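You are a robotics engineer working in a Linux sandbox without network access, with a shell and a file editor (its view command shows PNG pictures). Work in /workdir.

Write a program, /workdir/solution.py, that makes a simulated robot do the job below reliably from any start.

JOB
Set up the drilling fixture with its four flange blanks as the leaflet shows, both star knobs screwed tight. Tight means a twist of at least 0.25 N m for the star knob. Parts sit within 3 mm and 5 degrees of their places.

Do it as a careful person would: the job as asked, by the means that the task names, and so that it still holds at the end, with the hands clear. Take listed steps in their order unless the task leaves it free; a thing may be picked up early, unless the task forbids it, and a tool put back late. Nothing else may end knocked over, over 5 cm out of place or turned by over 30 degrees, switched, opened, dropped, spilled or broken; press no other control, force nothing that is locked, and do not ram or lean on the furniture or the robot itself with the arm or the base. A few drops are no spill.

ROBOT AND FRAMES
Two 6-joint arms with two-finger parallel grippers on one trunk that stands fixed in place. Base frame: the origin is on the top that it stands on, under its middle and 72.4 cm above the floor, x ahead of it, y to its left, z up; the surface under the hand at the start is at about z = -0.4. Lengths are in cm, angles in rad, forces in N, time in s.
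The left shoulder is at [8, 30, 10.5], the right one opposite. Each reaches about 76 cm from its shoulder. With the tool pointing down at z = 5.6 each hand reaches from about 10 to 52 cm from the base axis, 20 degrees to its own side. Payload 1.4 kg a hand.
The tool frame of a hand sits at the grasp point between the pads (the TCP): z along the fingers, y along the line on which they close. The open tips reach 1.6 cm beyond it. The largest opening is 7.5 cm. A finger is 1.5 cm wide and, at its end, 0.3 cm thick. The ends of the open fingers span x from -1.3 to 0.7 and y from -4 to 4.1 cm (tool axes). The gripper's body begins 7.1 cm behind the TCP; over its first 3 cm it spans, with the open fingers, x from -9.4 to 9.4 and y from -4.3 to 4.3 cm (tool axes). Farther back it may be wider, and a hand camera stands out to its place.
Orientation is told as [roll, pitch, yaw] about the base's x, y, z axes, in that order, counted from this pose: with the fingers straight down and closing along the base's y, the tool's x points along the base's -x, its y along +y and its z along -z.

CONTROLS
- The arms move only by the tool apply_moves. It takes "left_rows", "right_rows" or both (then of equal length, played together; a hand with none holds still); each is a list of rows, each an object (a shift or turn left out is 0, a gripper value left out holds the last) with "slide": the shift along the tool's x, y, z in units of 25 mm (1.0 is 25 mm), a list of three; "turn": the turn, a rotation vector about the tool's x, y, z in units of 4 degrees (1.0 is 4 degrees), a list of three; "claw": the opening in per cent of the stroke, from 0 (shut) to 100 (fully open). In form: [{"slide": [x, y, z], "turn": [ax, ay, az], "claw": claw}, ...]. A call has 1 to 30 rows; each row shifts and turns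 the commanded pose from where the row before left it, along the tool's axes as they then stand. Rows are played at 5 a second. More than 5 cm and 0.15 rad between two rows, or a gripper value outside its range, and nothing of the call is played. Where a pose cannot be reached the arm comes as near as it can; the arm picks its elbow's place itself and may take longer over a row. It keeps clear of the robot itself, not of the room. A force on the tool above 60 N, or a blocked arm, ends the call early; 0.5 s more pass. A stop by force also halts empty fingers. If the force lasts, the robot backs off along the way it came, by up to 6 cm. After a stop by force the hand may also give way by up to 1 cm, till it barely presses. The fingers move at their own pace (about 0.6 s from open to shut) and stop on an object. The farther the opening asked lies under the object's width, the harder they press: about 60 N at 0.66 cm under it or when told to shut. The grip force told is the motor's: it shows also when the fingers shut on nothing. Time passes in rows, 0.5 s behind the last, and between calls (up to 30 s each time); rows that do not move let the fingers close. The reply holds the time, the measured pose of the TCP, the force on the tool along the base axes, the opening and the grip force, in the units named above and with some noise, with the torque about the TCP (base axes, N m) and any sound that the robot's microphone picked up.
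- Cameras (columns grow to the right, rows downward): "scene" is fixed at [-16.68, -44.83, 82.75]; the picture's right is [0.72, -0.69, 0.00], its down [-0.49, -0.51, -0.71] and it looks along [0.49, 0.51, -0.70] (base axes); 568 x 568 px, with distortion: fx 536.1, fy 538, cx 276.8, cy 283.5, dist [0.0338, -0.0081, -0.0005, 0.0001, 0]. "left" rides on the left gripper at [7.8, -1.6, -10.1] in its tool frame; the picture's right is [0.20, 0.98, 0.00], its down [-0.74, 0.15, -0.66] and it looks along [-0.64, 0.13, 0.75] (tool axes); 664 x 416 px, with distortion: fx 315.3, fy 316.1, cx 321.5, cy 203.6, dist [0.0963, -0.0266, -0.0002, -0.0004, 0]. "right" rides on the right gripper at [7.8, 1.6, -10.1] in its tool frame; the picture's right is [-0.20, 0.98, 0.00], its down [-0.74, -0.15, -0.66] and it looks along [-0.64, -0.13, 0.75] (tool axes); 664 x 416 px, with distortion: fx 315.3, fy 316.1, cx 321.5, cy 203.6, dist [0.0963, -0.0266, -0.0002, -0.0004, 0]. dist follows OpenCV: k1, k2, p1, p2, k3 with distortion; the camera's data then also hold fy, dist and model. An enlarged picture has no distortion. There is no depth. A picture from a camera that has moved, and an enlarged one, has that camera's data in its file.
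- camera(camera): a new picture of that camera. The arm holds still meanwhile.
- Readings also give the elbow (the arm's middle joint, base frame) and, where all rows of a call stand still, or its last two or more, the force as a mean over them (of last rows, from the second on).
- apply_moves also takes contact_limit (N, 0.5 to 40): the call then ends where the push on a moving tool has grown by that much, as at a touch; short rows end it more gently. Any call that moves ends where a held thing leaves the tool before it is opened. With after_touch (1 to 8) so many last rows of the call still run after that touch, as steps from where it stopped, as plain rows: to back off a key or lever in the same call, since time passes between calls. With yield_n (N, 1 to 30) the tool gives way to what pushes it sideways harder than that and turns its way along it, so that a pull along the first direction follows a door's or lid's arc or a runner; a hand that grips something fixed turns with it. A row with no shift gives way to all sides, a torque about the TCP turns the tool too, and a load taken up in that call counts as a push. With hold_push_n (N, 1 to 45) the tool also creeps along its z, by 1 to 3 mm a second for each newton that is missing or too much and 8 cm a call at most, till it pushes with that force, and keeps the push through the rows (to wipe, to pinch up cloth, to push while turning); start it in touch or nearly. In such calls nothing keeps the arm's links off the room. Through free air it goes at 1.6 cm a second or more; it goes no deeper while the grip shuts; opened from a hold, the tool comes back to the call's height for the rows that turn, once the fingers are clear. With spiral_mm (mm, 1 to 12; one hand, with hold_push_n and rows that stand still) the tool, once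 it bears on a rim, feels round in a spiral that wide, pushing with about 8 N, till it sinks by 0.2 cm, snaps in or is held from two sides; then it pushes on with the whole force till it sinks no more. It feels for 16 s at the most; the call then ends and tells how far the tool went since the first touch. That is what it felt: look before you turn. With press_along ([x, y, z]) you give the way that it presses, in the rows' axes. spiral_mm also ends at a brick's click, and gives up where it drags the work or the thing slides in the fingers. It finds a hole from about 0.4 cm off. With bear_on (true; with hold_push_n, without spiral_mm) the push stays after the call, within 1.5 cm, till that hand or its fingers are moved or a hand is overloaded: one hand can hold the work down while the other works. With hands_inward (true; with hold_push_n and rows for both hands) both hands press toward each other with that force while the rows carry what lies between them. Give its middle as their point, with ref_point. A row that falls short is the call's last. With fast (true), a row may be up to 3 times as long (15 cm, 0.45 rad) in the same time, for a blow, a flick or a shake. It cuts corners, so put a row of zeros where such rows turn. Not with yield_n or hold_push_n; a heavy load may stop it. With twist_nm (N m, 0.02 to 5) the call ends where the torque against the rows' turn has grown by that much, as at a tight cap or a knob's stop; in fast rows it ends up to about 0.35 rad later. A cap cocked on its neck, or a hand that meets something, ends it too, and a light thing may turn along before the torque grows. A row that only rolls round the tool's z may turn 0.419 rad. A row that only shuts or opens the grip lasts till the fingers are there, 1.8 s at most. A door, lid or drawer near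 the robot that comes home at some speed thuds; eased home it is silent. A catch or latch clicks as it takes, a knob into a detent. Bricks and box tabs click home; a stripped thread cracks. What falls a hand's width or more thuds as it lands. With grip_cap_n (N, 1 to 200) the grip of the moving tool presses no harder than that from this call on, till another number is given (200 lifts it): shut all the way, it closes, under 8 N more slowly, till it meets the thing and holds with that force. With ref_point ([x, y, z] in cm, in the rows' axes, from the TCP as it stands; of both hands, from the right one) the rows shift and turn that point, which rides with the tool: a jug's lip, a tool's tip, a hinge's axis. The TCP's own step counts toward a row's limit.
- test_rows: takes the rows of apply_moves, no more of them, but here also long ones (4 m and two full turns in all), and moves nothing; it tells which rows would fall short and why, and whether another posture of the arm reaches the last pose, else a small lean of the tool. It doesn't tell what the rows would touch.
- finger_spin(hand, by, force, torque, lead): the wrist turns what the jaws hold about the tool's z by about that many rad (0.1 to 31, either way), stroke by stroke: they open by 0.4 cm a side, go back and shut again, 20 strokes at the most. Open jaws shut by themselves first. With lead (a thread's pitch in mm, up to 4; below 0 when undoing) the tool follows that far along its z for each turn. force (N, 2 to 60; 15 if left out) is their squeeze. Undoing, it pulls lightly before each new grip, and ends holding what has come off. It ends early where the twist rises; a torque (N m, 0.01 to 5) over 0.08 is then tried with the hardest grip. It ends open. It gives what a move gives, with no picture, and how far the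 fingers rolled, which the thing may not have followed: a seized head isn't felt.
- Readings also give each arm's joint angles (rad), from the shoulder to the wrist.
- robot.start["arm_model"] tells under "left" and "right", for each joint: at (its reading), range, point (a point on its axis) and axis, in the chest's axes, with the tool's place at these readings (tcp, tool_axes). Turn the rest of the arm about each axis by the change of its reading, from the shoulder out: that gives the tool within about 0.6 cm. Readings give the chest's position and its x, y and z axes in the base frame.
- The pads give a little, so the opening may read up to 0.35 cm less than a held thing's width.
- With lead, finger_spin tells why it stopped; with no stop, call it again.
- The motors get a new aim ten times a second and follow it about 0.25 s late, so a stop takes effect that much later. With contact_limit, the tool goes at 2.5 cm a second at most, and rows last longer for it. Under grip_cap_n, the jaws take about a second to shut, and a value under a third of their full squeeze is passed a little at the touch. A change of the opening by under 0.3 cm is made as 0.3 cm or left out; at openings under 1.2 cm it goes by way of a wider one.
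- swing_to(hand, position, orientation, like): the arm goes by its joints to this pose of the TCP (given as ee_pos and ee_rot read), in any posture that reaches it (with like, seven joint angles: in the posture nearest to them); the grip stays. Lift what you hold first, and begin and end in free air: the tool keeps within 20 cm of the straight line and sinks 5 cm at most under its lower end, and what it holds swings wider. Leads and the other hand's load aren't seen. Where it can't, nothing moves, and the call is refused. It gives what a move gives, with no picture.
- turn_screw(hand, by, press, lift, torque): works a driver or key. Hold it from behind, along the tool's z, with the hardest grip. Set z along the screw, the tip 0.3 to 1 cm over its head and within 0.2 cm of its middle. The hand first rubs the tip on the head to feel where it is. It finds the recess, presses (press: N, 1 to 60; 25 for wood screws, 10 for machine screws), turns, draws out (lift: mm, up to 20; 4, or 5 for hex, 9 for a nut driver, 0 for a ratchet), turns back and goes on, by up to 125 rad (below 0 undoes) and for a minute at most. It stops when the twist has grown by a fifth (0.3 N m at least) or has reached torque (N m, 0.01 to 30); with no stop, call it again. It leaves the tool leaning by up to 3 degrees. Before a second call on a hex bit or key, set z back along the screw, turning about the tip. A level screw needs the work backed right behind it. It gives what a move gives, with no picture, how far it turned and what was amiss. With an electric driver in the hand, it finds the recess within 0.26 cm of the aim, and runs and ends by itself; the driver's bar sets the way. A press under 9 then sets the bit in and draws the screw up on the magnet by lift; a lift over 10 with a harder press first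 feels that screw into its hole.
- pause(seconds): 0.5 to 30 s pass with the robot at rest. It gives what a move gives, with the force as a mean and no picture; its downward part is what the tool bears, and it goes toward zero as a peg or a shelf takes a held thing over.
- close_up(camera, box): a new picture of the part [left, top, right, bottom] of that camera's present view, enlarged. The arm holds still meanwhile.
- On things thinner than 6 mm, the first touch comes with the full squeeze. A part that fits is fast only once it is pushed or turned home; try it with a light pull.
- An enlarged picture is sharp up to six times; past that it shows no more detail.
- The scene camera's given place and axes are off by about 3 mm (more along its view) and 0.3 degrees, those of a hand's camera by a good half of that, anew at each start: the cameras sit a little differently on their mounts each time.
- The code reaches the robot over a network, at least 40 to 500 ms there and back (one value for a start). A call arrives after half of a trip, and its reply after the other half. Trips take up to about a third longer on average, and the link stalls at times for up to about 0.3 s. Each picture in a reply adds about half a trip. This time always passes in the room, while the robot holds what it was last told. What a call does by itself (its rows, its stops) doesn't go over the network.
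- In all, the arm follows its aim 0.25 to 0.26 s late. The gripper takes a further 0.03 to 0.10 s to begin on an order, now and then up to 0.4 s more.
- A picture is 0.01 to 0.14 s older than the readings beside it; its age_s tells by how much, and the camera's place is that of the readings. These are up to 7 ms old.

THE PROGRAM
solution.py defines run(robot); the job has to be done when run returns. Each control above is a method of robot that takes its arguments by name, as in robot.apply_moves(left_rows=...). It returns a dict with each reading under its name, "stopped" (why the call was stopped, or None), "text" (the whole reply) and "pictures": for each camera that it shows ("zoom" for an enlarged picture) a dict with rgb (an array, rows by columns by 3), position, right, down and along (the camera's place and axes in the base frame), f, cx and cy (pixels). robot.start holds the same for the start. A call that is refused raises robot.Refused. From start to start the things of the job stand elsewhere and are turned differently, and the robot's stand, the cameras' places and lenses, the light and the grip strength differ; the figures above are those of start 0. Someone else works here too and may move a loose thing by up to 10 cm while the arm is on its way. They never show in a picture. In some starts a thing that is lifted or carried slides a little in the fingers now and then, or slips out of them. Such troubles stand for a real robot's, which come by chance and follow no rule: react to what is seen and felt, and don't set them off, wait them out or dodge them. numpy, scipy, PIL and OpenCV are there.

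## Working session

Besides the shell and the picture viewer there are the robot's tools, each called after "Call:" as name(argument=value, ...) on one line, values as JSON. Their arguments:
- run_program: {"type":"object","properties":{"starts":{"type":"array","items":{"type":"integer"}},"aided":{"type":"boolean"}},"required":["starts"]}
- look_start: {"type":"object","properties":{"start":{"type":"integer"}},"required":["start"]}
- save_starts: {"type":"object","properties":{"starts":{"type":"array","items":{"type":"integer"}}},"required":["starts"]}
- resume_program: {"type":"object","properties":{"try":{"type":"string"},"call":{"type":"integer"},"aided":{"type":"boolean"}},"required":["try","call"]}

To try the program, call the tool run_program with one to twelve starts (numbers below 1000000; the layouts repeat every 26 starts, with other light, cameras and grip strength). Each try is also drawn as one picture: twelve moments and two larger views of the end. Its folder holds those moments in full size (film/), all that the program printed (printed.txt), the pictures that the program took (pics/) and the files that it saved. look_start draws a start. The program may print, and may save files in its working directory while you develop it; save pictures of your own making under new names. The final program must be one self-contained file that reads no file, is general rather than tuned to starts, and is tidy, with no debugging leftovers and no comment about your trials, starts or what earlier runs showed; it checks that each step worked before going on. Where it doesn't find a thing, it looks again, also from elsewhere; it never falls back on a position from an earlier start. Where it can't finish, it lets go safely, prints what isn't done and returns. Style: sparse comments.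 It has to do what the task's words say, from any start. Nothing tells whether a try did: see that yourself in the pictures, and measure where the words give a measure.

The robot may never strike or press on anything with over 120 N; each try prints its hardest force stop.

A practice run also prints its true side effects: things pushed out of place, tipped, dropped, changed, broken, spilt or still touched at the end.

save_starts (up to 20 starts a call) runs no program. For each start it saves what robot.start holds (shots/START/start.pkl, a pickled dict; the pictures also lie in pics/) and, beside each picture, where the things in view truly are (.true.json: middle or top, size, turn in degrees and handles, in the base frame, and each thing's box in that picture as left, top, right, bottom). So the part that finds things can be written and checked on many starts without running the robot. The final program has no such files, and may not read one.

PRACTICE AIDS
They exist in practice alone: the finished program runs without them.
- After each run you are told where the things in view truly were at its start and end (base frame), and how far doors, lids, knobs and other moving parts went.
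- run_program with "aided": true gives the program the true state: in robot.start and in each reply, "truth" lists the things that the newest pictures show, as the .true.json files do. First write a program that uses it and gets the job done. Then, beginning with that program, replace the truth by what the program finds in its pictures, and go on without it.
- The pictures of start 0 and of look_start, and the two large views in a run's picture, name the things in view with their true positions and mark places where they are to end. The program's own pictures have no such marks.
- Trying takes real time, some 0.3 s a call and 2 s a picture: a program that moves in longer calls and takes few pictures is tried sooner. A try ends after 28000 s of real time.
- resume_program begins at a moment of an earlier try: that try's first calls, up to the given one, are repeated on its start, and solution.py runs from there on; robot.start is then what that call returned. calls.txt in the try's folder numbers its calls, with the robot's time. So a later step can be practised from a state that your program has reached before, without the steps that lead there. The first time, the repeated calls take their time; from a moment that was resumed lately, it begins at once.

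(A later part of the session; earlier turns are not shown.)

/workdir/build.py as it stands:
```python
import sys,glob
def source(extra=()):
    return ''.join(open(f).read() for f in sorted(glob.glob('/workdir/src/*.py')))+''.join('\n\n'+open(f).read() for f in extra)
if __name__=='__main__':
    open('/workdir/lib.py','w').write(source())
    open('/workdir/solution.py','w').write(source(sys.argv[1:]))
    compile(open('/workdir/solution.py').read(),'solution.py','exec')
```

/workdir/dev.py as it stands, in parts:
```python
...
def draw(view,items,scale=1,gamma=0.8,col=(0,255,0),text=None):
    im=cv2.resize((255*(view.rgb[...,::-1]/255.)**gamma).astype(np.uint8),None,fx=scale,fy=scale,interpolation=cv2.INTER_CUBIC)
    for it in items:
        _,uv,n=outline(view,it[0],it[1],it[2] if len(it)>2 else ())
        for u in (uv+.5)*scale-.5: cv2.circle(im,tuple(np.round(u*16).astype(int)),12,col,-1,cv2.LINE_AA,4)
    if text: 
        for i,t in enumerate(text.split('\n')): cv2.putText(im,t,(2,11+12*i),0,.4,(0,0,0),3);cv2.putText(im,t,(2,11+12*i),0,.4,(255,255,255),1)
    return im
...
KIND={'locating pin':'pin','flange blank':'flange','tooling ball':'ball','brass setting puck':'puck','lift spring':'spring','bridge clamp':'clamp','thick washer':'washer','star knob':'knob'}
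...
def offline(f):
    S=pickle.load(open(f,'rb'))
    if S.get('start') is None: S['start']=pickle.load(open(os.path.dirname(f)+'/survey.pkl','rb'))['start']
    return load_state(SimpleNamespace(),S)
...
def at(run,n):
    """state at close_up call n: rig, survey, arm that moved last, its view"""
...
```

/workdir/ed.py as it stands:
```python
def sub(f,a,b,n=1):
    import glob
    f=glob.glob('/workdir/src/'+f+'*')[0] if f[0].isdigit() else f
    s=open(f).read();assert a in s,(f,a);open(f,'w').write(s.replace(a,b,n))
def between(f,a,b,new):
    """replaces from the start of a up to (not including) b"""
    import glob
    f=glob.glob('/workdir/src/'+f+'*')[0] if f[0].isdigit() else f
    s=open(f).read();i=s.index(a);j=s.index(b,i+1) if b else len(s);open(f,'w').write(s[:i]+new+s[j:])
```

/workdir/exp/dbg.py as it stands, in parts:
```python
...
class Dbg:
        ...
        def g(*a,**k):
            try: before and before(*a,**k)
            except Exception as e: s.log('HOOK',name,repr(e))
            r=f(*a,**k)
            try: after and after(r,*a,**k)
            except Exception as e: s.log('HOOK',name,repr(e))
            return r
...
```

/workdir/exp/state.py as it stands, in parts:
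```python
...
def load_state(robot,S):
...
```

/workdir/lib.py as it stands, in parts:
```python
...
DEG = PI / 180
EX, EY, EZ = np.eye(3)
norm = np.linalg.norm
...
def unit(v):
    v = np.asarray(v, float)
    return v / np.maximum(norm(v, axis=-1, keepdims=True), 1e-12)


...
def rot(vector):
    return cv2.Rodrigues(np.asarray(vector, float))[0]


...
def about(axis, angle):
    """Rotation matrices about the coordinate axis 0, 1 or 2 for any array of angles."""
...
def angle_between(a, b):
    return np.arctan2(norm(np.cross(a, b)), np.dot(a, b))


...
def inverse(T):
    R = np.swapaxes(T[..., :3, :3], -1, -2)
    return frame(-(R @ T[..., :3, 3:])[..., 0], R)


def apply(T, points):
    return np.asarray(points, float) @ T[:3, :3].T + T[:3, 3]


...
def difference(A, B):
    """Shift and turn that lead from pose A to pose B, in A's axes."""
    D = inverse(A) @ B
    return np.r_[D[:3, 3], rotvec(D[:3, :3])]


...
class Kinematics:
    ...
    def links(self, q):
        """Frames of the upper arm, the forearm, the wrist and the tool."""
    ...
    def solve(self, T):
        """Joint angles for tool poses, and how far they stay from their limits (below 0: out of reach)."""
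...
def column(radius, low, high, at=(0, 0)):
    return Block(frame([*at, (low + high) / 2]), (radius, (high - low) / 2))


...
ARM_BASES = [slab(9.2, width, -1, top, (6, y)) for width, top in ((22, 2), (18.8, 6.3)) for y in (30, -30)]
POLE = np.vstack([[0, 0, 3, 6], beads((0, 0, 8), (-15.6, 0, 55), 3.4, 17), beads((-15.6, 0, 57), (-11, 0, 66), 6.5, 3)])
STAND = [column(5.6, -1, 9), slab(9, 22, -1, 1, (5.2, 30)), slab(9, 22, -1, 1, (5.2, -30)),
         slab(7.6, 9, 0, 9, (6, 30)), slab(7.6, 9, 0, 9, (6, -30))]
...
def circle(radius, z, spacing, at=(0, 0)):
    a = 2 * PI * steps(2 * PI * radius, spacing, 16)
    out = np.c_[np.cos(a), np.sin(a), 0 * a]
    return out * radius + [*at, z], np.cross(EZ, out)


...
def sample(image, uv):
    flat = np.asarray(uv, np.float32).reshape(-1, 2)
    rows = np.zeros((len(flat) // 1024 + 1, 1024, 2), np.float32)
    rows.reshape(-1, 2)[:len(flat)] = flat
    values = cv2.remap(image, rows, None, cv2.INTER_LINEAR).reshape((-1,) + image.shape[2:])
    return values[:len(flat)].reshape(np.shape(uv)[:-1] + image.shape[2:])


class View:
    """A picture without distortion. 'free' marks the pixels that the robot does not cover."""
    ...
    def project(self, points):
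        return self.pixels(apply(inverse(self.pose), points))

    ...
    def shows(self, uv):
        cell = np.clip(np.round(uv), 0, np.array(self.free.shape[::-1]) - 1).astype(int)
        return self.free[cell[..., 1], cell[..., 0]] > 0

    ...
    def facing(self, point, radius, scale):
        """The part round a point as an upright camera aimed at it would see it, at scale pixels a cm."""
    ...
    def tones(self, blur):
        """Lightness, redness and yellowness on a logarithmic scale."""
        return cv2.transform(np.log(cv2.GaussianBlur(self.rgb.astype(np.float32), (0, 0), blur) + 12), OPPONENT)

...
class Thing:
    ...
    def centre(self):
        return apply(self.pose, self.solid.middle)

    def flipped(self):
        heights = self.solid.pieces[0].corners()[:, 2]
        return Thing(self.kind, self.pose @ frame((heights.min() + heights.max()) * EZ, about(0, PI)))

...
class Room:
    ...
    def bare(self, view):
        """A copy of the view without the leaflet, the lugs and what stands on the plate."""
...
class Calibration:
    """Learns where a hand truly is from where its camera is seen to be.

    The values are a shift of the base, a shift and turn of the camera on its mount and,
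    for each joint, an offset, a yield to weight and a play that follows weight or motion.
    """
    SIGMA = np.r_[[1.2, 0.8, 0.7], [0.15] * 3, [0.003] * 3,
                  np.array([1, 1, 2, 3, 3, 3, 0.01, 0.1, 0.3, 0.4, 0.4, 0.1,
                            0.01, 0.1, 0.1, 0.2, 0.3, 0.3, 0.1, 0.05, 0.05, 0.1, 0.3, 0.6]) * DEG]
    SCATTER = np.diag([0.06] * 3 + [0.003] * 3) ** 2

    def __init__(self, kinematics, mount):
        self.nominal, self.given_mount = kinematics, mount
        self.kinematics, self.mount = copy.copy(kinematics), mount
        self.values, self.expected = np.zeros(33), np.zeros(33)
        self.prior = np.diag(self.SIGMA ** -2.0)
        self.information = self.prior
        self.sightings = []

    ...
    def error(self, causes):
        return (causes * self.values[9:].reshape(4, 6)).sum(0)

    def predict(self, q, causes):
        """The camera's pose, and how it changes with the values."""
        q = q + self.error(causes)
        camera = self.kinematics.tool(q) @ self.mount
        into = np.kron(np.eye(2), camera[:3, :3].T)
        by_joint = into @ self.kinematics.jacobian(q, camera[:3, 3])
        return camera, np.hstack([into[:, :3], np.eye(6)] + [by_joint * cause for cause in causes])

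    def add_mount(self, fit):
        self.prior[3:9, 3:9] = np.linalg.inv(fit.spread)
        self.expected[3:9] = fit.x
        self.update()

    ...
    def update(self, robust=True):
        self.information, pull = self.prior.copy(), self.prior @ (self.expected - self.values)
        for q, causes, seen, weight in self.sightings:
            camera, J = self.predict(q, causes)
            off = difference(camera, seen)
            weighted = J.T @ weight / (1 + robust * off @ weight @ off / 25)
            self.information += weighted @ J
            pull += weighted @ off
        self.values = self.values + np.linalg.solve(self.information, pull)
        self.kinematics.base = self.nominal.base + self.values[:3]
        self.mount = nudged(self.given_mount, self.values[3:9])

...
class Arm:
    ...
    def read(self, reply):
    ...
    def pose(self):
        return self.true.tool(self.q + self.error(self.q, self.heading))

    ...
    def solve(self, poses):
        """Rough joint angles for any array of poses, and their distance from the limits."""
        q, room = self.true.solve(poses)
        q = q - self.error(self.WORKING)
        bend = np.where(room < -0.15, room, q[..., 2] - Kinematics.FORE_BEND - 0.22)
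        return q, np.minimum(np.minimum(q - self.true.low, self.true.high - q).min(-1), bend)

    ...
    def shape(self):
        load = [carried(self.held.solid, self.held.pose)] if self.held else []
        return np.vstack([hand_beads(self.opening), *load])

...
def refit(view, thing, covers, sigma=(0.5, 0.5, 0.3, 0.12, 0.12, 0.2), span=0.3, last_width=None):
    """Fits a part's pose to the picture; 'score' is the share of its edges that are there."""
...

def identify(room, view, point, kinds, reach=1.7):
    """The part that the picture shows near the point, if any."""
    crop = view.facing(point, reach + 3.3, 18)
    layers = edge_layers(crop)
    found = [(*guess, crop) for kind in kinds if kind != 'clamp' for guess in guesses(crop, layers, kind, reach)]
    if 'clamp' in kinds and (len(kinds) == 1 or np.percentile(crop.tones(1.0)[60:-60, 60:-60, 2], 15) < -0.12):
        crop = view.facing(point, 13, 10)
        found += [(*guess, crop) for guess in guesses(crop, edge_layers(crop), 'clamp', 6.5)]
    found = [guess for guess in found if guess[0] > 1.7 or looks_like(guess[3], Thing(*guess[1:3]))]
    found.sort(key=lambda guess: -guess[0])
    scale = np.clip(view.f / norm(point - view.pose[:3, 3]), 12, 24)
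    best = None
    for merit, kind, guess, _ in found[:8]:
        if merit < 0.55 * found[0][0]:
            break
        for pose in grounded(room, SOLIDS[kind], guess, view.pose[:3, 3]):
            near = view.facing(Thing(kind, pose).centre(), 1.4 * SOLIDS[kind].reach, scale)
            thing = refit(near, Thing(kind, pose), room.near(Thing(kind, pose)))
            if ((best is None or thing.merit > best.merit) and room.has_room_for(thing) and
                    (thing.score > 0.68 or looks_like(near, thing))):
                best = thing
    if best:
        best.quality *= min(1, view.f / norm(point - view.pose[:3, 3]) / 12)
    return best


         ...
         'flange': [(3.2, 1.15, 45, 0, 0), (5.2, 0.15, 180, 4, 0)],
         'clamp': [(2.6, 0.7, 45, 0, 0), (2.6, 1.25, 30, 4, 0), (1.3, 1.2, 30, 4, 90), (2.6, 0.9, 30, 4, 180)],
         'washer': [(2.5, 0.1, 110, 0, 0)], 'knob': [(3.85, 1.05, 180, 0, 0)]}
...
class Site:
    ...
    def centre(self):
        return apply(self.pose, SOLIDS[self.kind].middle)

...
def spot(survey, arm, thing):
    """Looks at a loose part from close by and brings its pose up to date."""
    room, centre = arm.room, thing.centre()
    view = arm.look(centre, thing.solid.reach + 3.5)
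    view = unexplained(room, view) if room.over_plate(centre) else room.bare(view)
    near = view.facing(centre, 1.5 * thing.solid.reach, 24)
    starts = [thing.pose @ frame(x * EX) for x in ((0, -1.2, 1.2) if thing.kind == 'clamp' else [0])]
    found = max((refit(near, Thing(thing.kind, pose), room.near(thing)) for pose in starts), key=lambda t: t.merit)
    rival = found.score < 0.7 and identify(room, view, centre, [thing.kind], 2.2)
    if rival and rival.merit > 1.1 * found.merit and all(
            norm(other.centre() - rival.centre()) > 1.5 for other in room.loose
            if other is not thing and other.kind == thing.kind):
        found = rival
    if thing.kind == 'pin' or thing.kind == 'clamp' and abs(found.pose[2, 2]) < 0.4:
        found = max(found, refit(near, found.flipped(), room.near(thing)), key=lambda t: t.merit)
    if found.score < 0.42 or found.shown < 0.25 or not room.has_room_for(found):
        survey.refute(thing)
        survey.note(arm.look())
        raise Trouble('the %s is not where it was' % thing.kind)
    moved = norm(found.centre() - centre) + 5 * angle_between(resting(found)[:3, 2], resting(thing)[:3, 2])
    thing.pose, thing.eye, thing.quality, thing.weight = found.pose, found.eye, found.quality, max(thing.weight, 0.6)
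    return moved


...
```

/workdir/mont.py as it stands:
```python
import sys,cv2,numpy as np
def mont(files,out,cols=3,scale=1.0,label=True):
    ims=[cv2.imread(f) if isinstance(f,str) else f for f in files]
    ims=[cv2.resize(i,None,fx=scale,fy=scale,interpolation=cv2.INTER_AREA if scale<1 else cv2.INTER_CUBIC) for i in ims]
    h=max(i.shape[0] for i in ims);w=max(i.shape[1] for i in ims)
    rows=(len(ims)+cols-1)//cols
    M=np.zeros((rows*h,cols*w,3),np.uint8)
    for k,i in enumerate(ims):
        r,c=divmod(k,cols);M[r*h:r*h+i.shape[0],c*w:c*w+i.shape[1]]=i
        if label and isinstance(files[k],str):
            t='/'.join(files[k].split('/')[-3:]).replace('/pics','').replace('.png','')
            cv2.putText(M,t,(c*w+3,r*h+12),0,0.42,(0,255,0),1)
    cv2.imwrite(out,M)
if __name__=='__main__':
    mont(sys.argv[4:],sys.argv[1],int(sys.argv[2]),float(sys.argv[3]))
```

View /tmp/a.png

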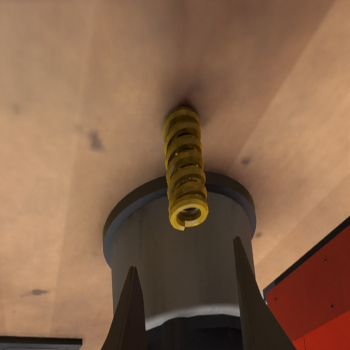

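```bash
cd /workdir && ls shots/22/pics; cat > t_err.py <<'EOF'
from dev import *
out=[]
for r in sorted(glob.glob('runs/03[01]_*')):
    N=int(r.split('start')[1]);T={}
    for f in glob.glob(f'shots/{N%26}/pics/*.true.json')+glob.glob(f'shots/{N%26}/*.true.json'):
        J=json.load(open(f));J=J if isinstance(J,list) else J.get('things',J)
        for t in (J.values() if isinstance(J,dict) else J):
            if isinstance(t,dict) and t.get('name') in KIND: T[tuple(t['centre'])]=KIND[t['name']]
    rig,s=offline(r+'/state.pkl');M=pickle.load(open(r+'/moves.pkl','rb'));start=rig.robot.start
    ks=sorted(int(os.path.basename(f)[1:-4]) for f in glob.glob(r+'/s[0-9]*.pkl'));obs={'left':[],'right':[]}
    for f in pickle.load(open(r+'/fits.pkl','rb')):
        if f['tag']!='spot' or f['pose'][2,2]<.95: continue
        c=Thing(f['kind'],f['pose']).centre();cand=[np.array(k) for k,v in T.items() if v==f['kind'] and norm(np.array(k)[:2]-c[:2])<2.5]
        if N==48 and norm(c[:2]-[3.3,-5.6])<1: cand=[np.array([4.3,-7,[k[2] for k,v in T.items() if v=='spring'][0]])]
        if not cand: continue
        S=pickle.load(open(f"{r}/s{max(k for k in ks if k<f['n'])}.pkl",'rb'));S['start']=start;g,_=load_state(SimpleNamespace(),S)
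        for m in M:
            if m['n']<f['n']: a=g.arms[m['arm']=='right'];a.heading=np.clip(a.heading+(m['q1']-m['q0'])/.006,-1,1);a.q=m['q1'];a.bias=0*a.bias
        cam=a.pose()@a.calibration.mount
        if norm(cam[:3,3]-f['vpose'][:3,3])<.15: obs[a.name].append((a.q,a.heading,apply(inverse(cam),c),cand[0],c))
    out.append(dict(N=N,obs=obs,cal={a.name:a.calibration for a in rig.arms},plate=rig.room.plate))
pickle.dump(out,open('/tmp/err.pkl','wb'))
for o in out:
    if o['N'] in (48,28,76,46):
      for k,v in o['obs'].items():
        v=sorted({tuple(x[3]):x for x in v}.values(),key=lambda x:x[0][0]);print(o['N'],k[0],'cal yaw %.1f'%np.mean([s[0][0] for s in o['cal'][k].sightings]),' '.join('%.1f:(%.0f,%.0f,%.0f)'%(x[0][0],*(10*(x[4]-x[3]))) for x in v))
EOF
python t_err.py
```

```text
000_left.json
000_left.png
000_left.true.json
000_right.json
000_right.png
000_right.true.json
000_scene.json
000_scene.png
000_scene.true.json
28 l cal yaw -0.6 -1.4:(-7,3,-1) -1.2:(-9,2,-2) -0.4:(-11,5,-4) -0.2:(-10,8,-4) -0.1:(-9,7,-5) -0.1:(-11,6,-5) 0.2:(-11,6,-5) 0.3:(-13,8,-6) 0.5:(-12,7,-5) 0.5:(-14,6,-5) 0.6:(-14,6,-4)
28 r cal yaw 0.8 -0.4:(-11,1,-4) 0.3:(-11,3,-4) 0.5:(1,4,-3) 0.6:(-11,6,-6) 1.1:(-10,6,-5)
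46 l cal yaw -1.0 -0.3:(-4,1,-17) -0.1:(-4,0,-14)
46 r cal yaw 0.3 -1.2:(-0,-4,-6) -1.0:(0,-5,-7) -0.7:(-0,-5,-8) -0.6:(2,-4,-8) -0.4:(2,-3,-9) -0.1:(3,-3,-10) 0.3:(1,-3,-8) 0.9:(0,1,-6) 1.1:(2,1,-6) 1.1:(2,1,-2) 1.2:(0,1,-8) 1.3:(1,2,-5) 1.5:(-1,4,-3)
48 l cal yaw -1.1 -1.3:(-9,-2,-1)
48 r cal yaw 0.2 0.4:(-1,5,-0) 0.5:(-3,8,-0) 1.1:(-3,8,4) 1.1:(-3,9,3) 1.1:(-5,9,6) 1.4:(-0,5,-0) 1.4:(-10,14,4)
76 l cal yaw -0.6 -2.4:(-6,-1,9) -1.3:(-3,-1,6) -1.0:(-2,2,6) -0.9:(-1,1,5) -0.6:(1,2,4) -0.4:(-2,2,5) -0.4:(-2,3,3) -0.1:(-1,3,3) -0.1:(-1,5,3) 0.1:(-2,2,1) 0.2:(-3,3,5) 0.2:(1,3,3) 0.3:(-1,3,1) 0.3:(-3,5,3) 0.4:(-2,5,3)
76 r cal yaw 0.9 2.2:(-3,6,9)
```

```bash
cd /workdir && cat > t_err2.py <<'EOF'
from dev import *
O=pickle.load(open('/tmp/err.pkl','rb'))
# linear-Gaussian evidence for extra error terms, plate sightings + true part places
def extra(name,q,byj,c,cam):
    into=np.kron(np.eye(2),cam[:3,:3].T)
    if name=='none': return np.zeros((6,0))
    if name.startswith('gain'): return (byj*q)[:,[int(x) for x in name[4:]]]
    if name.startswith('sin'): k=float(name[3:]);return np.hstack([byj*np.sin(k*q),byj*np.cos(k*q)])
    if name=='tilt': d=cam[:3,3]-c.kinematics.base;return into@np.array([np.r_[np.cross(e,d),e] for e in (EX,EY)]).T
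    if name=='len':
        L=c.kinematics.links(q);return into@np.array([np.r_[30*T[:3,k],0,0,0] for T in L[:3] for k in range(3)]).T
    if name=='skew':
        L=c.kinematics.links(q);return into@np.array([np.r_[np.cross(T[:3,k],cam[:3,3]-T[:3,3]),T[:3,k]] for T in L[:3] for k in range(3)]).T
def ev(o,k,spec):
    c=o['cal'][k];A=[];b=[]
    def E(q,J,cam): return np.hstack([extra(n,q,J[:,9:15],c,cam)*s for n,s in spec])
    for q,causes,seen,W in c.sightings:
        cam,J=c.predict(q,causes);off=difference(cam,seen);L=np.linalg.cholesky(W/(1+off@W@off/25)).T
        A.append(L@np.hstack([J,np.zeros((6,6)),E(q,J,cam)]));b.append(L@off)
    for q,h,p,t,_ in {tuple(x[3]):x for x in o['obs'][k]}.values():
        cam,J=c.predict(q,c.causes(q,h));P=np.hstack([np.eye(3),-np.cross(np.eye(3),p)])
        d=t-o['plate'][:3,3];Wd=cam[:3,:3].T@np.hstack([np.eye(3),np.cross(np.eye(3),d)*.006]);u=unit(p);L=np.eye(3)/.12-np.outer(u,u)*(1/.12-1/.25)
        A.append(L@np.hstack([P@J,Wd,P@E(q,J,cam)]));b.append(L@(apply(inverse(cam),t)-p))
    w=np.ones(len(A))
    for _ in range(5):
        AA=np.vstack([a*x for a,x in zip(A,w)]);bb=np.concatenate([a*x for a,x in zip(b,w)]);n=AA.shape[1];Pr=np.eye(n);Pr[:33,:33]=c.prior;m=np.r_[c.expected-c.values,np.zeros(n-33)]
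        H=AA.T@AA+Pr;x=np.linalg.solve(H,AA.T@bb+Pr@m);r2=np.array([((a@x-y)**2).sum() for a,y in zip(A,b)]);w=(1+r2/16)**-.5
    return .5*(16*np.log1p(r2/16).sum()+(x-m)@Pr@(x-m)+np.linalg.slogdet(H)[1]-np.linalg.slogdet(Pr)[1])
K=[(o,k) for o in O for k in o['obs'] if len(o['obs'][k])>8]
base=np.array([ev(o,k,[('none',1)]) for o,k in K])
for spec in eval(sys.argv[1]):
    d=base-[ev(o,k,spec) for o,k in K];print(spec,'gain sum %.0f median %.1f max %.1f'%(d.sum(),np.median(d),d.max()),len(d))
EOF
python t_err2.py "[[(n,s)] for n in ('gain0','gain012345','sin1','sin2','sin4','tilt','len','skew') for s in (.004,.012)]"
```

```text
[('gain0', 0.004)] gain sum -11 median -0.6 max 1.6 23
[('gain0', 0.012)] gain sum -30 median -1.6 max 2.8 23
[('gain012345', 0.004)] gain sum -46 median -2.2 max 1.8 23
[('gain012345', 0.012)] gain sum -131 median -5.9 max 1.7 23
[('sin1', 0.004)] gain sum -50 median -2.6 max 1.7 23
[('sin1', 0.012)] gain sum -180 median -8.3 max 1.4 23
[('sin2', 0.004)] gain sum -117 median -5.5 max 1.1 23
[('sin2', 0.012)] gain sum -332 median -15.1 max -4.4 23
[('sin4', 0.004)] gain sum -206 median -9.3 max -3.3 23
[('sin4', 0.012)] gain sum -473 median -20.8 max -13.7 23
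[('tilt', 0.004)] gain sum 243 median 9.9 max 29.4 23
[('tilt', 0.012)] gain sum 297 median 11.5 max 36.2 23
[('len', 0.004)] gain sum -16 median -1.0 max 2.9 23
[('len', 0.012)] gain sum -93 median -4.4 max 2.5 23
[('skew', 0.004)] gain sum -38 median -1.7 max 0.2 23
[('skew', 0.012)] gain sum -124 median -5.6 max -1.5 23
```

```bash
cd /workdir && python - <<'EOF'
s=open('t_err2.py').read()
s=s.replace("    return .5*(16","    o[k]=(x,np.sqrt(np.diag(np.linalg.inv(H))),r2)\n    return .5*(16")
s+='''
if len(sys.argv)>2:
  for o in O:
    t=''
    for k in o['obs']:
        ev(o,k,[('tilt',DEG)]);x,sd,r2=o[k];t+=' | %2d shift %s tilt %s +-%.1f'%(len(o['cal'][k].sightings),(o['cal'][k].values[:3]+x[:3]).round(1),x[-2:].round(1),sd[-2:].max())
    print(o['N'],t)
'''
open('t_err2.py','w').write(s)
EOF
python t_err2.py "[[('tilt',.008)],[('tilt',.02)]]+[[('tilt',.01),(n,.003)] for n in ('gain012345','len','skew')]" v
```

```text
[('tilt', 0.008)] gain sum 294 median 11.6 max 35.2 23
[('tilt', 0.02)] gain sum 286 median 11.0 max 36.2 23
[('tilt', 0.01), ('gain012345', 0.003)] gain sum 262 median 9.6 max 34.1 23
[('tilt', 0.01), ('len', 0.003)] gain sum 262 median 9.9 max 34.2 23
[('tilt', 0.01), ('skew', 0.003)] gain sum 258 median 10.0 max 33.7 23
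34  | 21 shift [ 0.2 -0.2  0.1] tilt [ 0.1 -0.8] +-0.2 |  9 shift [ 0.9 -0.7 -0.1] tilt [ 0.1 -0.7] +-0.3
40  |  7 shift [ 0.5 -0.4 -0.2] tilt [ 0.5 -1.1] +-0.5 | 23 shift [-1.1 -0.6 -0.2] tilt [-0.2 -0.9] +-0.1
41  |  9 shift [-0.4  0.5 -0.9] tilt [ 0.6 -0.6] +-0.4 | 21 shift [-0.9  0.1 -1. ] tilt [-0.1 -1. ] +-0.2
42  | 23 shift [-0.2  0.3 -0.2] tilt [ 0.  -0.9] +-0.2 |  7 shift [ 0.7  0.1 -0.2] tilt [-0.2 -1. ] +-0.4
43  |  9 shift [ 0.1 -0.2  0.8] tilt [ 0.4 -0.7] +-0.4 | 21 shift [ 0.5 -0.9  0.9] tilt [-0.2 -0.5] +-0.2
45  | 22 shift [-0.3  0.5 -0.4] tilt [ 0.2 -1.2] +-0.2 |  8 shift [-2.4  0.4 -0.1] tilt [ 0.1 -1.1] +-0.3
49  |  7 shift [ 0.3 -0.7 -0.2] tilt [ 0.6 -0.7] +-0.4 | 23 shift [ 0.4 -0.8 -0.2] tilt [ 0.  -0.5] +-0.1
50  | 23 shift [ 0.9 -0.2 -0.4] tilt [ 0.1 -0.7] +-0.1 |  7 shift [-1.3 -0.2 -0.1] tilt [-0.1 -0.8] +-0.4
51  |  7 shift [-1.5  0.1  0.2] tilt [ 0.  -0.6] +-0.5 | 23 shift [-0.3 -0.4 -0.1] tilt [-0.4 -0.4] +-0.2
65  | 21 shift [-1.2 -0.1  0.2] tilt [-0.1 -1.4] +-0.2 |  9 shift [ 1.5  0.1 -0.3] tilt [-0.3 -0.3] +-0.3
26  | 21 shift [-0.9  0.5 -0. ] tilt [ 0.2 -0.4] +-0.1 |  9 shift [ 0.6 -0.1 -0. ] tilt [-0.5 -0.2] +-0.3
27  |  9 shift [-0.9  0.   0.2] tilt [ 0.1 -0.6] +-0.3 | 21 shift [ 0.7  0.4 -0. ] tilt [ 0.1 -0.8] +-0.2
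28  | 20 shift [-1.8  0.6 -0.4] tilt [ 0.1 -0.4] +-0.2 | 10 shift [ 1.2  0.9 -0.8] tilt [ 0.  -0.6] +-0.2
29  | 10 shift [ 0.7  0.5 -0.9] tilt [ 0.5 -1.3] +-0.3 | 20 shift [ 0.9  0.2 -1. ] tilt [ 0.  -0.8] +-0.2
30  | 20 shift [-1.2 -0.1 -0.2] tilt [ 0.2 -1.1] +-0.2 | 10 shift [-0.5 -0.8 -0.2] tilt [-0.5 -0.2] +-0.3
31  | 10 shift [ 1.3 -0.1  0. ] tilt [ 0.1 -0.3] +-0.4 | 20 shift [-0.4 -0.2  0.4] tilt [-0.1 -0.9] +-0.1
32  |  8 shift [-1.2 -0.4  0. ] tilt [ 0.1 -0.6] +-0.4 | 17 shift [ 0.4 -0.1  0.2] tilt [-0.2 -1.2] +-0.2
44  |  9 shift [ 0.   0.5 -0.4] tilt [ 0.3 -0.3] +-0.4 | 21 shift [-0.2  0.8 -0.4] tilt [ 0.2 -0.8] +-0.2
46  |  8 shift [-1.   0.1 -0.9] tilt [ 0.3 -1.3] +-0.4 | 22 shift [ 1.3 -0.2 -1. ] tilt [ 0.1 -0.9] +-0.2
47  | 20 shift [ 0.  -0.5 -0.4] tilt [-0.1 -1. ] +-0.2 | 10 shift [ 0.5 -0.5 -0.5] tilt [-0.4 -0.8] +-0.3
48  |  6 shift [ 0.4  0.5 -0.2] tilt [ 0.7 -0.8] +-0.5 | 13 shift [ 0.9  0.6 -0.3] tilt [ 0.  -1.2] +-0.2
76  | 23 shift [0.9 0.3 0.4] tilt [ 0.1 -0.7] +-0.1 |  7 shift [-1.4  0.2  0.9] tilt [-0.3 -0.8] +-0.4
```

```bash
cd /workdir && cat src/20_kin.py exp/state.py; grep -n "\.base\b\|SIGMA\|values\[" src/*.py | grep -v "^src/20\|^src/55" | cut -c1-140
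```

```text
# ---------------------------------------------------------------- kinematics

TOOL_DOWN = np.diag([-1.0, 1.0, -1.0])
MOVING_JOINTS = [0, 1, 3, 4, 5, 6]


class Kinematics:
    """One arm, with joints counted as base yaw, three pitches, wrist swing and wrist roll."""
    SHOULDER, UPPER, FORE, FORE_BEND, WRIST = 2.0, 26.402, 25.223, 0.2402, 7.40
    TCP = np.array([4.41, 0.0, 16.63])

    def __init__(self, model, chest):
        axes = np.array(model['axis'])
        self.base = np.array([*model['point'][0][:2], model['point'][1][2]]) + np.round(chest, 1)
        self.sign = np.array([np.sign(axes[0, 2]), 1, 1, 1, -np.sign(axes[0, 2]), -np.sign(axes[0, 2])])
        self.zero = np.array([0, 0, 0, 0, PI / 2, 0])
        ends = np.array([self.from_reading(end) for end in np.array(model['range']).T])
        self.low, self.high = ends.min(0), ends.max(0)

    def from_reading(self, angles):
        return (np.asarray(angles)[MOVING_JOINTS] - self.zero) * self.sign

    def to_reading(self, q):
        return np.insert(q * self.sign + self.zero, 2, 0.0).tolist()

    def links(self, q):
        """Frames of the upper arm, the forearm, the wrist and the tool."""
        q = np.asarray(q, float)
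        yaw = about(2, q[..., 0])
        upper = frame(self.base + self.SHOULDER * yaw[..., 0], yaw @ about(1, q[..., 1]))
        fore = frame(upper[..., :3, 3] + self.UPPER * upper[..., :3, 2],
                     yaw @ about(1, q[..., 1] + q[..., 2] - self.FORE_BEND))
        wrist = frame(fore[..., :3, 3] + self.FORE * fore[..., :3, 2],
                      yaw @ about(1, q[..., 1:4].sum(-1) - PI))
        R = wrist[..., :3, :3] @ about(0, q[..., 4]) @ about(2, q[..., 5]) @ TOOL_DOWN
        tool = frame(wrist[..., :3, 3] - self.WRIST * wrist[..., :3, 2] + R @ self.TCP, R)
        return upper, fore, wrist, tool

    def tool(self, q):
        return self.links(q)[3]

    def axes(self, q):
        """A point on each joint's axis, and the axis."""
        upper, fore, wrist, tool = self.links(q)
        centre = wrist[:3, 3] - self.WRIST * wrist[:3, 2]
        points = np.array([self.base, upper[:3, 3], fore[:3, 3], wrist[:3, 3], centre, centre])
        return points, np.array([EZ, upper[:3, 1], upper[:3, 1], upper[:3, 1], wrist[:3, 0], -tool[:3, 2]])

    def jacobian(self, q, point):
        points, axes = self.axes(q)
        return np.hstack([np.cross(axes, point - points), axes]).T

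    def weight_torques(self, q):
        upper, fore, wrist, tool = self.links(q)
        points, axes = self.axes(q)
        centres = [apply(upper, (0, 0, 13)), apply(fore, (0, 0, 13)), apply(wrist, (2, 0, -5)),
                   apply(tool, (-4.41, 0, -13)), apply(tool, (-3.9, 0, -7))]
        arms = np.array(centres)[:, None] - points
        moments = np.tril(arms[..., 0] * axes[:, 1] - arms[..., 1] * axes[:, 0], 1)
        return 0.0981 * np.array([1.3, 1.0, 0.45, 0.35, 0.7]) @ moments

    def solve(self, T):
        """Joint angles for tool poses, and how far they stay from their limits (below 0: out of reach)."""
        R = T[..., :3, :3]
        w = T[..., :3, 3] - R @ self.TCP - self.base
        yaw = np.arctan2(w[..., 1], w[..., 0])
        M = about(2, -yaw) @ R @ TOOL_DOWN
        pitch = np.arctan2(M[..., 0, 2], M[..., 2, 2])
        swing = -np.arcsin(np.clip(M[..., 1, 2], -1, 1))
        roll = np.arctan2(M[..., 1, 0], M[..., 1, 1])
        r = np.hypot(w[..., 0], w[..., 1]) - self.SHOULDER + self.WRIST * np.sin(pitch)
        z = w[..., 2] + self.WRIST * np.cos(pitch)
        cosine = (r * r + z * z - self.UPPER ** 2 - self.FORE ** 2) / (2 * self.UPPER * self.FORE)
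        bend = np.arccos(np.clip(cosine, -1, 1))
        upper = np.arctan2(r, z) - np.arctan2(self.FORE * np.sin(bend), self.UPPER + self.FORE * np.cos(bend))
        fore = bend + self.FORE_BEND
        q = np.stack([yaw, upper, fore, pitch + PI - upper - fore, swing, roll], -1)
        room = np.minimum(q - self.low, self.high - q).min(-1)
        return q, np.minimum(room, bend - 0.2 - np.maximum(cosine - 1, 0))
import pickle, time, os, traceback
KIND={'locating pin':'pin','flange blank':'flange','tooling ball':'ball','brass setting puck':'puck','lift spring':'spring','bridge clamp':'clamp','thick washer':'washer','star knob':'knob'}
def dump_state(rig,survey,full=True):
    room=rig.room;th=lambda t:{k:v for k,v in vars(t).items() if k not in('solid','seat')}
    return dict(start=dict(rig.robot.start) if full else None,level=room.level,origin=room.origin,plate=room.plate,furn=[(t.kind,t.pose,[b[0] for b in BOARDS].index(t.solid) if t.kind=='board' else None) for t in room.furniture],
      fitted=[th(t) for t in room.fitted],sightings=[th(t) for t in survey.sightings],unseen=survey.unseen,
      arms=[dict(cal={k:v for k,v in vars(a.calibration).items() if k not in('nominal','kinematics')},held=a.held and th(a.held),**{k:getattr(a,k) for k in('q','heading','command','lead','bias','rest','parked','opening','tracked','failures')}) for a in rig.arms])
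def load_state(robot,S):
    robot.start=S['start'];rig=Rig(robot);room=rig.room
    def th(d):
        t=Thing(d['kind'],d['pose']);vars(t).update(d);return t
    room.level,room.origin,room.plate,room.unknown_height=S['level'],S['origin'],S['plate'],0
    room.furniture=[Thing(k,p,BOARDS[b][0] if k=='board' else dict(plate=PLATE,stud=STUD,leaflet=LEAFLET)[k]) for k,p,b in S['furn']]
    room.fitted=[th(d) for d in S['fitted']]
    for a,d in zip(rig.arms,S['arms']):
        d=dict(dict(tracked=True),**d);vars(a.calibration).update(d.pop('cal'));a.true.base=a.nominal.base+a.calibration.values[:3];h=d.pop('held');a.held=h and th(h);d.pop('lead') if abs(d['lead']).max()<.1 else 0;vars(a).update(d)
    s=Survey(rig);s.sightings=[th(d) for d in S['sightings']];s.unseen=S['unseen']
    for t in s.sightings:
        if t.kind=='knob' and 'failures' not in S['arms'][0]: t.pose=t.pose@frame(R=about(2,PI/8))
        vars(t).setdefault('surprises',0)
    s.choose()
    return rig,s
src/40_view.py:18:    return values[:len(flat)].reshape(np.shape(uv)[:-1] + image.shape[2:])
src/60_arm.py:24:        self.side = np.sign(self.nominal.base[1])
src/60_arm.py:229:        bearing = np.arctan2(*(point - self.true.base)[1::-1])
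src/60_arm.py:261:                        Calibration.SIGMA[3:9], 6)
src/75_survey.py:173:    for arm in sorted(rig.arms, key=lambda a: -norm(a.true.base - room.plate[:3, 3])):
src/75_survey.py:182:    room.origin = np.mean([arm.calibration.values[:3] for arm in rig.arms], axis=0)
src/80_plan.py:158:        corners = np.array([arm.true.base for arm in self.rig.arms] + [*apply(room.plate, [(-32, 4, 0), (32, 4, 0)])])
```

```bash
cd /workdir && python - <<'EOF'
from ed import *
sub('20',"        self.sign = np.array","        self.tilt = np.eye(3)\n        self.sign = np.array")
sub('20',"        yaw = about(2, q[..., 0])","        yaw = self.tilt @ about(2, q[..., 0])")
sub('20',"np.array([EZ, upper[:3, 1]","np.array([self.tilt[:, 2], upper[:3, 1]")
sub('20',"""        R = T[..., :3, :3]
        w = T[..., :3, 3] - R @ self.TCP - self.base
""","""        R = self.tilt.T @ T[..., :3, :3]
        w = (T[..., :3, 3] - self.base) @ self.tilt - R @ self.TCP
""")
between('55',"    The values are a shift","    SCATTER",'''    The values are a shift and a tilt of the base, a shift and turn of the camera on its mount
    and, for each joint, an offset, a yield to weight and a play that follows weight or motion.
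    """
    SHIFT, MOUNT, JOINTS, TILT = slice(0, 3), slice(3, 9), slice(9, 33), slice(33, 35)
    SIGMA = np.r_[[1.2, 0.8, 0.7], [0.15] * 3, [0.003] * 3,
                  np.array([1, 1, 2, 3, 3, 3, 0.01, 0.1, 0.3, 0.4, 0.4, 0.1,
                            0.01, 0.1, 0.1, 0.2, 0.3, 0.3, 0.1, 0.05, 0.05, 0.1, 0.3, 0.6, 0.2, 0.3]) * DEG]
''')
sub('55',"self.values, self.expected = np.zeros(33), np.zeros(33)","self.values, self.expected = np.zeros((2, len(self.SIGMA)))\n        self.expected[self.TILT] = 0, -0.8 * DEG")
sub('55',"self.values[9:]","self.values[self.JOINTS]")
sub('55',"        return camera, np.hstack([into[:, :3], np.eye(6)] + [by_joint * cause for cause in causes])",
"""        by_tilt = into @ np.hstack([np.cross([EX, EY], camera[:3, 3] - self.kinematics.base), [EX, EY]]).T
        return camera, np.hstack([into[:, :3], np.eye(6), *(by_joint * cause for cause in causes), by_tilt])""")
sub('55',"self.prior[3:9, 3:9]","self.prior[self.MOUNT, self.MOUNT]")
sub('55',"self.expected[3:9]","self.expected[self.MOUNT]")
sub('55',"self.nominal.base + self.values[:3]","self.nominal.base + self.values[self.SHIFT]\n        self.kinematics.tilt = rot([*self.values[self.TILT], 0])")
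sub('55',"self.values[3:9]","self.values[self.MOUNT]")
sub('60',"Calibration.SIGMA[3:9]","Calibration.SIGMA[Calibration.MOUNT]")
sub('75',"arm.calibration.values[:3]","arm.true.base - arm.nominal.base")
sub('exp/state.py',"a.true.base=a.nominal.base+a.calibration.values[:3];","upgrade(a.calibration);")
open('exp/state.py','a').write('''
def upgrade(c):
    if len(c.values)==33:
        n=Calibration(c.nominal,c.given_mount);n.prior[:33,:33]=c.prior;n.expected[:33]=c.expected;c.prior,c.expected,c.values=n.prior,n.expected,np.r_[c.values,0,0];c.kinematics.base=c.nominal.base+c.values[:3];c.update();c.update()
    c.kinematics.base=c.nominal.base+c.values[:3];c.kinematics.tilt=rot([*c.values[33:],0])
''')
EOF
python build.py; cat > t_err3.py <<'EOF'
from dev import *
O=pickle.load(open('/tmp/err.pkl','rb'));R={0:[],1:[]}
for o in O:
    E={0:[],1:[]};P=[]
    for k,c in o['cal'].items():
        c.nominal.tilt=c.kinematics.tilt=np.eye(3);V=list({tuple(x[3]):x for x in o['obs'][k]}.values());c.sightings=c.sightings[:int(sys.argv[1])]
        upgrade(c);P+=[x[3]-o['plate'][:3,3] for x in V]
        for new in (1,0):
            if not new: c.prior[33:,33:]*=1e6;c.expected[33:]=0
            c.update();c.update();c.update()
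            E[new]+=[apply(c.predict(q,c.causes(q,h))[0],p)-t for q,h,p,t,_ in V]
    for new in E:
        e=np.array(E[new]);A=np.array([np.c_[np.eye(3),np.cross(EZ,p)] for p in P]);x=np.linalg.lstsq(np.vstack(A),e.ravel(),rcond=None)[0];e=e-A@x;R[new]+=list(e)
        if o['N']==48: print(new,e[-1])
for new in R: print(new,np.std(R[new],0),np.percentile(norm(R[new],axis=1),[50,90,97,99]))
EOF
python t_err3.py 7; python t_err3.py 14
```

```text
0 [-0.673  0.846  0.252]
1 [-0.486  0.632  0.114]
0 [0.183 0.256 0.244] [0.304 0.608 0.848 0.973]
1 [0.139 0.141 0.122] [0.165 0.315 0.453 0.786]
0 [-0.665  0.845  0.214]
1 [-0.459  0.626  0.071]
0 [0.172 0.231 0.242] [0.289 0.576 0.831 0.979]
1 [0.137 0.135 0.109] [0.154 0.297 0.446 0.765]
```

```bash
cd /workdir && cat > t_a.py <<'EOF'
from dev import *
rig,s,a,v=at('031_start48',517)
room=rig.room
t=[t for t in room.loose if t.kind=='spring'][0]
near=room.bare(v).facing(t.centre(),5,24)
f=identify(room,v,t.centre(),['spring'],2.2);print(t.centre(),f.centre(),f.score,v.pose[:3,3],room.level,a.calibration.values[33:]/DEG)
o=np.r_[f.centre()[:2]+[-4.3,7],f.pose[2,3]];print(o)
im=draw(v,[(f.solid,f.pose)],1)
for c,col in ((o,(0,255,255)),(np.r_[-.1,.4,room.level],(0,0,255))):
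  for r,z in ((5.5,0),(5.5,.8),(4.7,.8),(4.7,8)):
    cv2.polylines(im,[np.int32(v.project(c+circle(r,z,60)[0]))],True,col,1)
cv2.imwrite('/tmp/a.png',im)
EOF
python t_a.py
```

```text
Traceback (most recent call last):
  File "/workdir/t_a.py", line 6, in <module>
    f=identify(room,v,t.centre(),['spring'],2.2);print(t.centre(),f.centre(),f.score,v.pose[:3,3],room.level,a.calibration.values[33:]/DEG)
                                                                  ^^^^^^^^
AttributeError: 'NoneType' object has no attribute 'centre'
```

View /tmp/a.png

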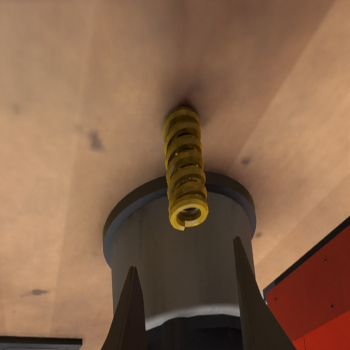

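```bash
cd /workdir && sed -i "s/at('031_start48',517)/at('031_start48',291)/" t_a.py && python t_a.py
```

```text
Traceback (most recent call last):
  File "/workdir/t_a.py", line 6, in <module>
    f=identify(room,v,t.centre(),['spring'],2.2);print(t.centre(),f.centre(),f.score,v.pose[:3,3],room.level,a.calibration.values[33:]/DEG)
                                                                  ^^^^^^^^
AttributeError: 'NoneType' object has no attribute 'centre'
```

View /tmp/a.png

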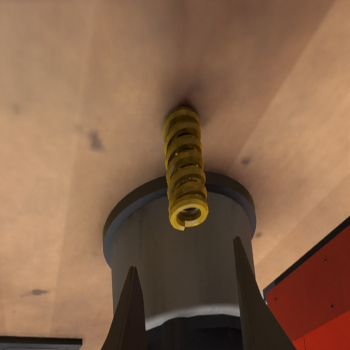

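```bash
cd /workdir && python - <<'EOF'
s=open('t_a.py').read()
s=s.replace("t=[t for t in room.loose if t.kind=='spring'][0]","t=min([t for t in room.loose if t.kind=='spring'],key=lambda t:norm(t.centre()));print(t.centre(),a.name,a.q,v.rgb.shape,v.project(t.centre()));cv2.imwrite('/tmp/a.png',draw(v,[(t.solid,t.pose)],1)//(2-v.free[...,None].clip(0,1)))")
open('t_a.py','w').write(s)
EOF
python t_a.py 2>&1 | head -3
```

```text
[ 4.208 -6.54   1.071] right [ 1.427 -0.457  2.464  0.673  0.489  0.759] (415, 664, 3) [337.635 177.627]
Traceback (most recent call last):
  File "/workdir/t_a.py", line 6, in <module>
```

View /tmp/a.png

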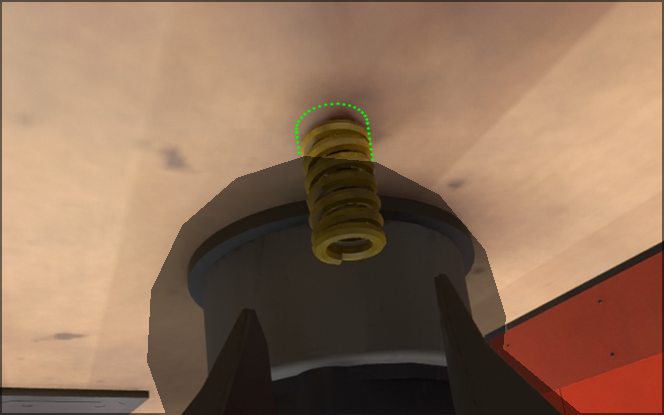

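```bash
cd /workdir && sed -i "s/^room=rig.room/room=rig.room;v.free[:]=v.free.max()/" t_a.py && python t_a.py
```

```text
[ 4.208 -6.54   1.071] right [ 1.427 -0.457  2.464  0.673  0.489  0.759] (415, 664, 3) [337.635 177.627]
[ 4.208 -6.54   1.071] [ 3.92  -6.24   1.289] 0.7551931646329831 [ 12.436 -17.317   9.402] -0.4910342887218271 [-0.002 -1.019]
[-0.38  0.76 -0.23]
```

View /tmp/a.png

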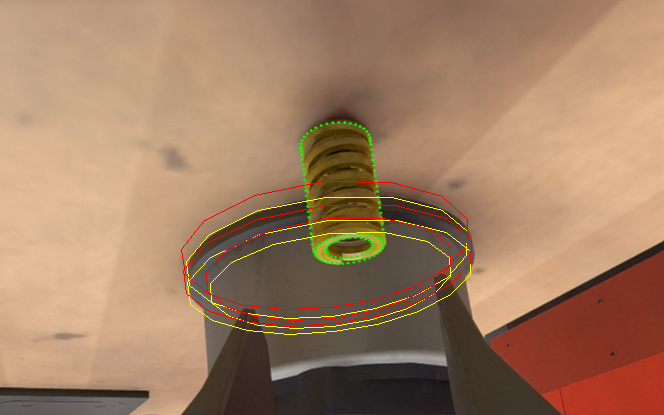

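```bash
cd /workdir && python - <<'EOF'
from ed import *
sub('25',"STAND = [column(5.6, -1, 9), slab","STAND = [column(5.6, -1, 0.7), column(4.95, 0, 9), slab")
sub('25',"[0, 0, 3, 6]","[0, 0, 3, 5.4]")
sub('80',"(1.3, 1.2, 30, 4, 90), (2.6, 0.9, 30, 4, 180)],","(1.3, 1.2, 30, 4, 90), (1.3, 1.2, 30, 4, -90),\n                   (2.6, 0.9, 30, 4, 180)],")
sub('70',"def identify(room","""def right_way_up(view, thing, covers):
    \"\"\"Tells apart the two ways up of a pin by its edges, and of a clamp by its dark pegs on the blue bar.\"\"\"
    both = [thing, refit(view, thing.flipped(), covers)]
    if thing.kind == 'clamp':
        away, facing = sorted(both, key=lambda t: t.pose[:3, 2] @ (t.centre() - t.eye))
        points = apply(facing.pose, [[(x * side, 0, 0.6) for x in (4.5, 2.5)] for side in (1, -1)])
        uv = view.project(points)
        uv = uv[view.shows(uv).all(1) & (unit(points[:, 0] - thing.eye) @ facing.pose[:3, 2] > 0.2)]
        if len(uv):
            peg, bar = sample(view.tones(1.0), uv)[..., 2].mean(0)
            return facing if peg > 0.55 * bar else away
    return max(both, key=lambda t: t.merit)


def identify(room""")
between('85',"    if thing.kind == 'pin' or thing.kind == 'clamp'","    if found.score < 0.42","""    if thing.kind in ('pin', 'clamp'):
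        found = right_way_up(near, found, room.near(thing))
""")
EOF
python build.py; cat > t_a.py <<'EOF'
from dev import *
R=[]
for r in sorted(glob.glob('runs/03[01]_*'))+glob.glob('runs/029_start0')+glob.glob('runs/029_start18')+glob.glob('runs/029_start21'):
    for f in pickle.load(open(r+'/fits.pkl','rb')):
        if f['tag']=='spot' and f['kind']=='clamp':
            v=View(cv2.imdecode(f['png'],1),f['f'],f['c'],f['vpose'],cv2.imdecode(f['free'],0));t=refit(v,Thing('clamp',f['pose']),[])
            if t.score<.42: continue
            g=right_way_up(v,t,[]);fa=max([t,t.flipped()],key=lambda x:x.pose[:3,2]@(x.centre()-t.eye))
            P=apply(fa.pose,[[(x*s,0,.6) for x in(4.5,2.5)] for s in(1,-1)]);uv=v.project(P);k=v.shows(uv).all(1)&(unit(P[:,0]-t.eye)@fa.pose[:3,2]>.2)
            pb=sample(v.tones(1.),uv[k])[...,2].mean(0) if k.any() else np.array([np.nan,np.nan])
            R.append((r[5:],f['n'],round(angle_between(t.pose[:3,2],EZ)/DEG),g is not t,pb.round(2),round(g.score,2)))
ok=[x for x in R if not x[3] and x[4][0]/x[4][1]>.8];print(len(ok),len(R),'bar',np.percentile([x[4][1] for x in ok],[0,50,100]))
for x in R:
    if not(not x[3] and x[4][0]/x[4][1]>.8): print(*x)
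EOF
python t_a.py | awk 'NR<8 || NR%2==0'
```

```text
133 178 bar [-0.85 -0.55 -0.06]
030_start40 480 86 False [nan nan] 0.55
030_start40 626 85 True [nan nan] 0.57
030_start40 753 92 True [nan nan] 0.62
030_start40 815 90 False [nan nan] 0.71
030_start40 818 86 False [nan nan] 0.49
030_start40 882 88 False [nan nan] 0.65
030_start40 885 82 False [nan nan] 0.46
030_start40 948 86 False [nan nan] 0.62
030_start41 481 2 False [-0.37 -0.47] 0.79
030_start42 504 2 False [-0.55 -0.69] 0.81
030_start49 480 2 False [-0.45 -0.58] 0.86
030_start50 600 1 False [-0.31 -0.43] 0.83
030_start51 496 3 False [-0.39 -0.53] 0.88
031_start27 404 3 False [-0.41 -0.54] 0.86
031_start30 502 1 False [-0.34 -0.51] 0.87
031_start32 490 90 False [-0.02 -0.22] 0.71
031_start32 494 90 False [-0.02 -0.14] 0.67
031_start32 498 90 False [-0.02 -0.13] 0.7
031_start32 502 90 False [-0.02 -0.16] 0.71
031_start32 506 90 False [-0.03 -0.17] 0.66
031_start32 510 90 False [-0.02 -0.12] 0.67
031_start32 514 90 False [-0.03 -0.2 ] 0.72
031_start32 527 90 False [-0.03 -0.18] 0.67
031_start32 531 90 False [-0.03 -0.19] 0.68
031_start46 640 1 False [-0.38 -0.49] 0.86
031_start46 668 3 False [-0.37 -0.48] 0.85
```

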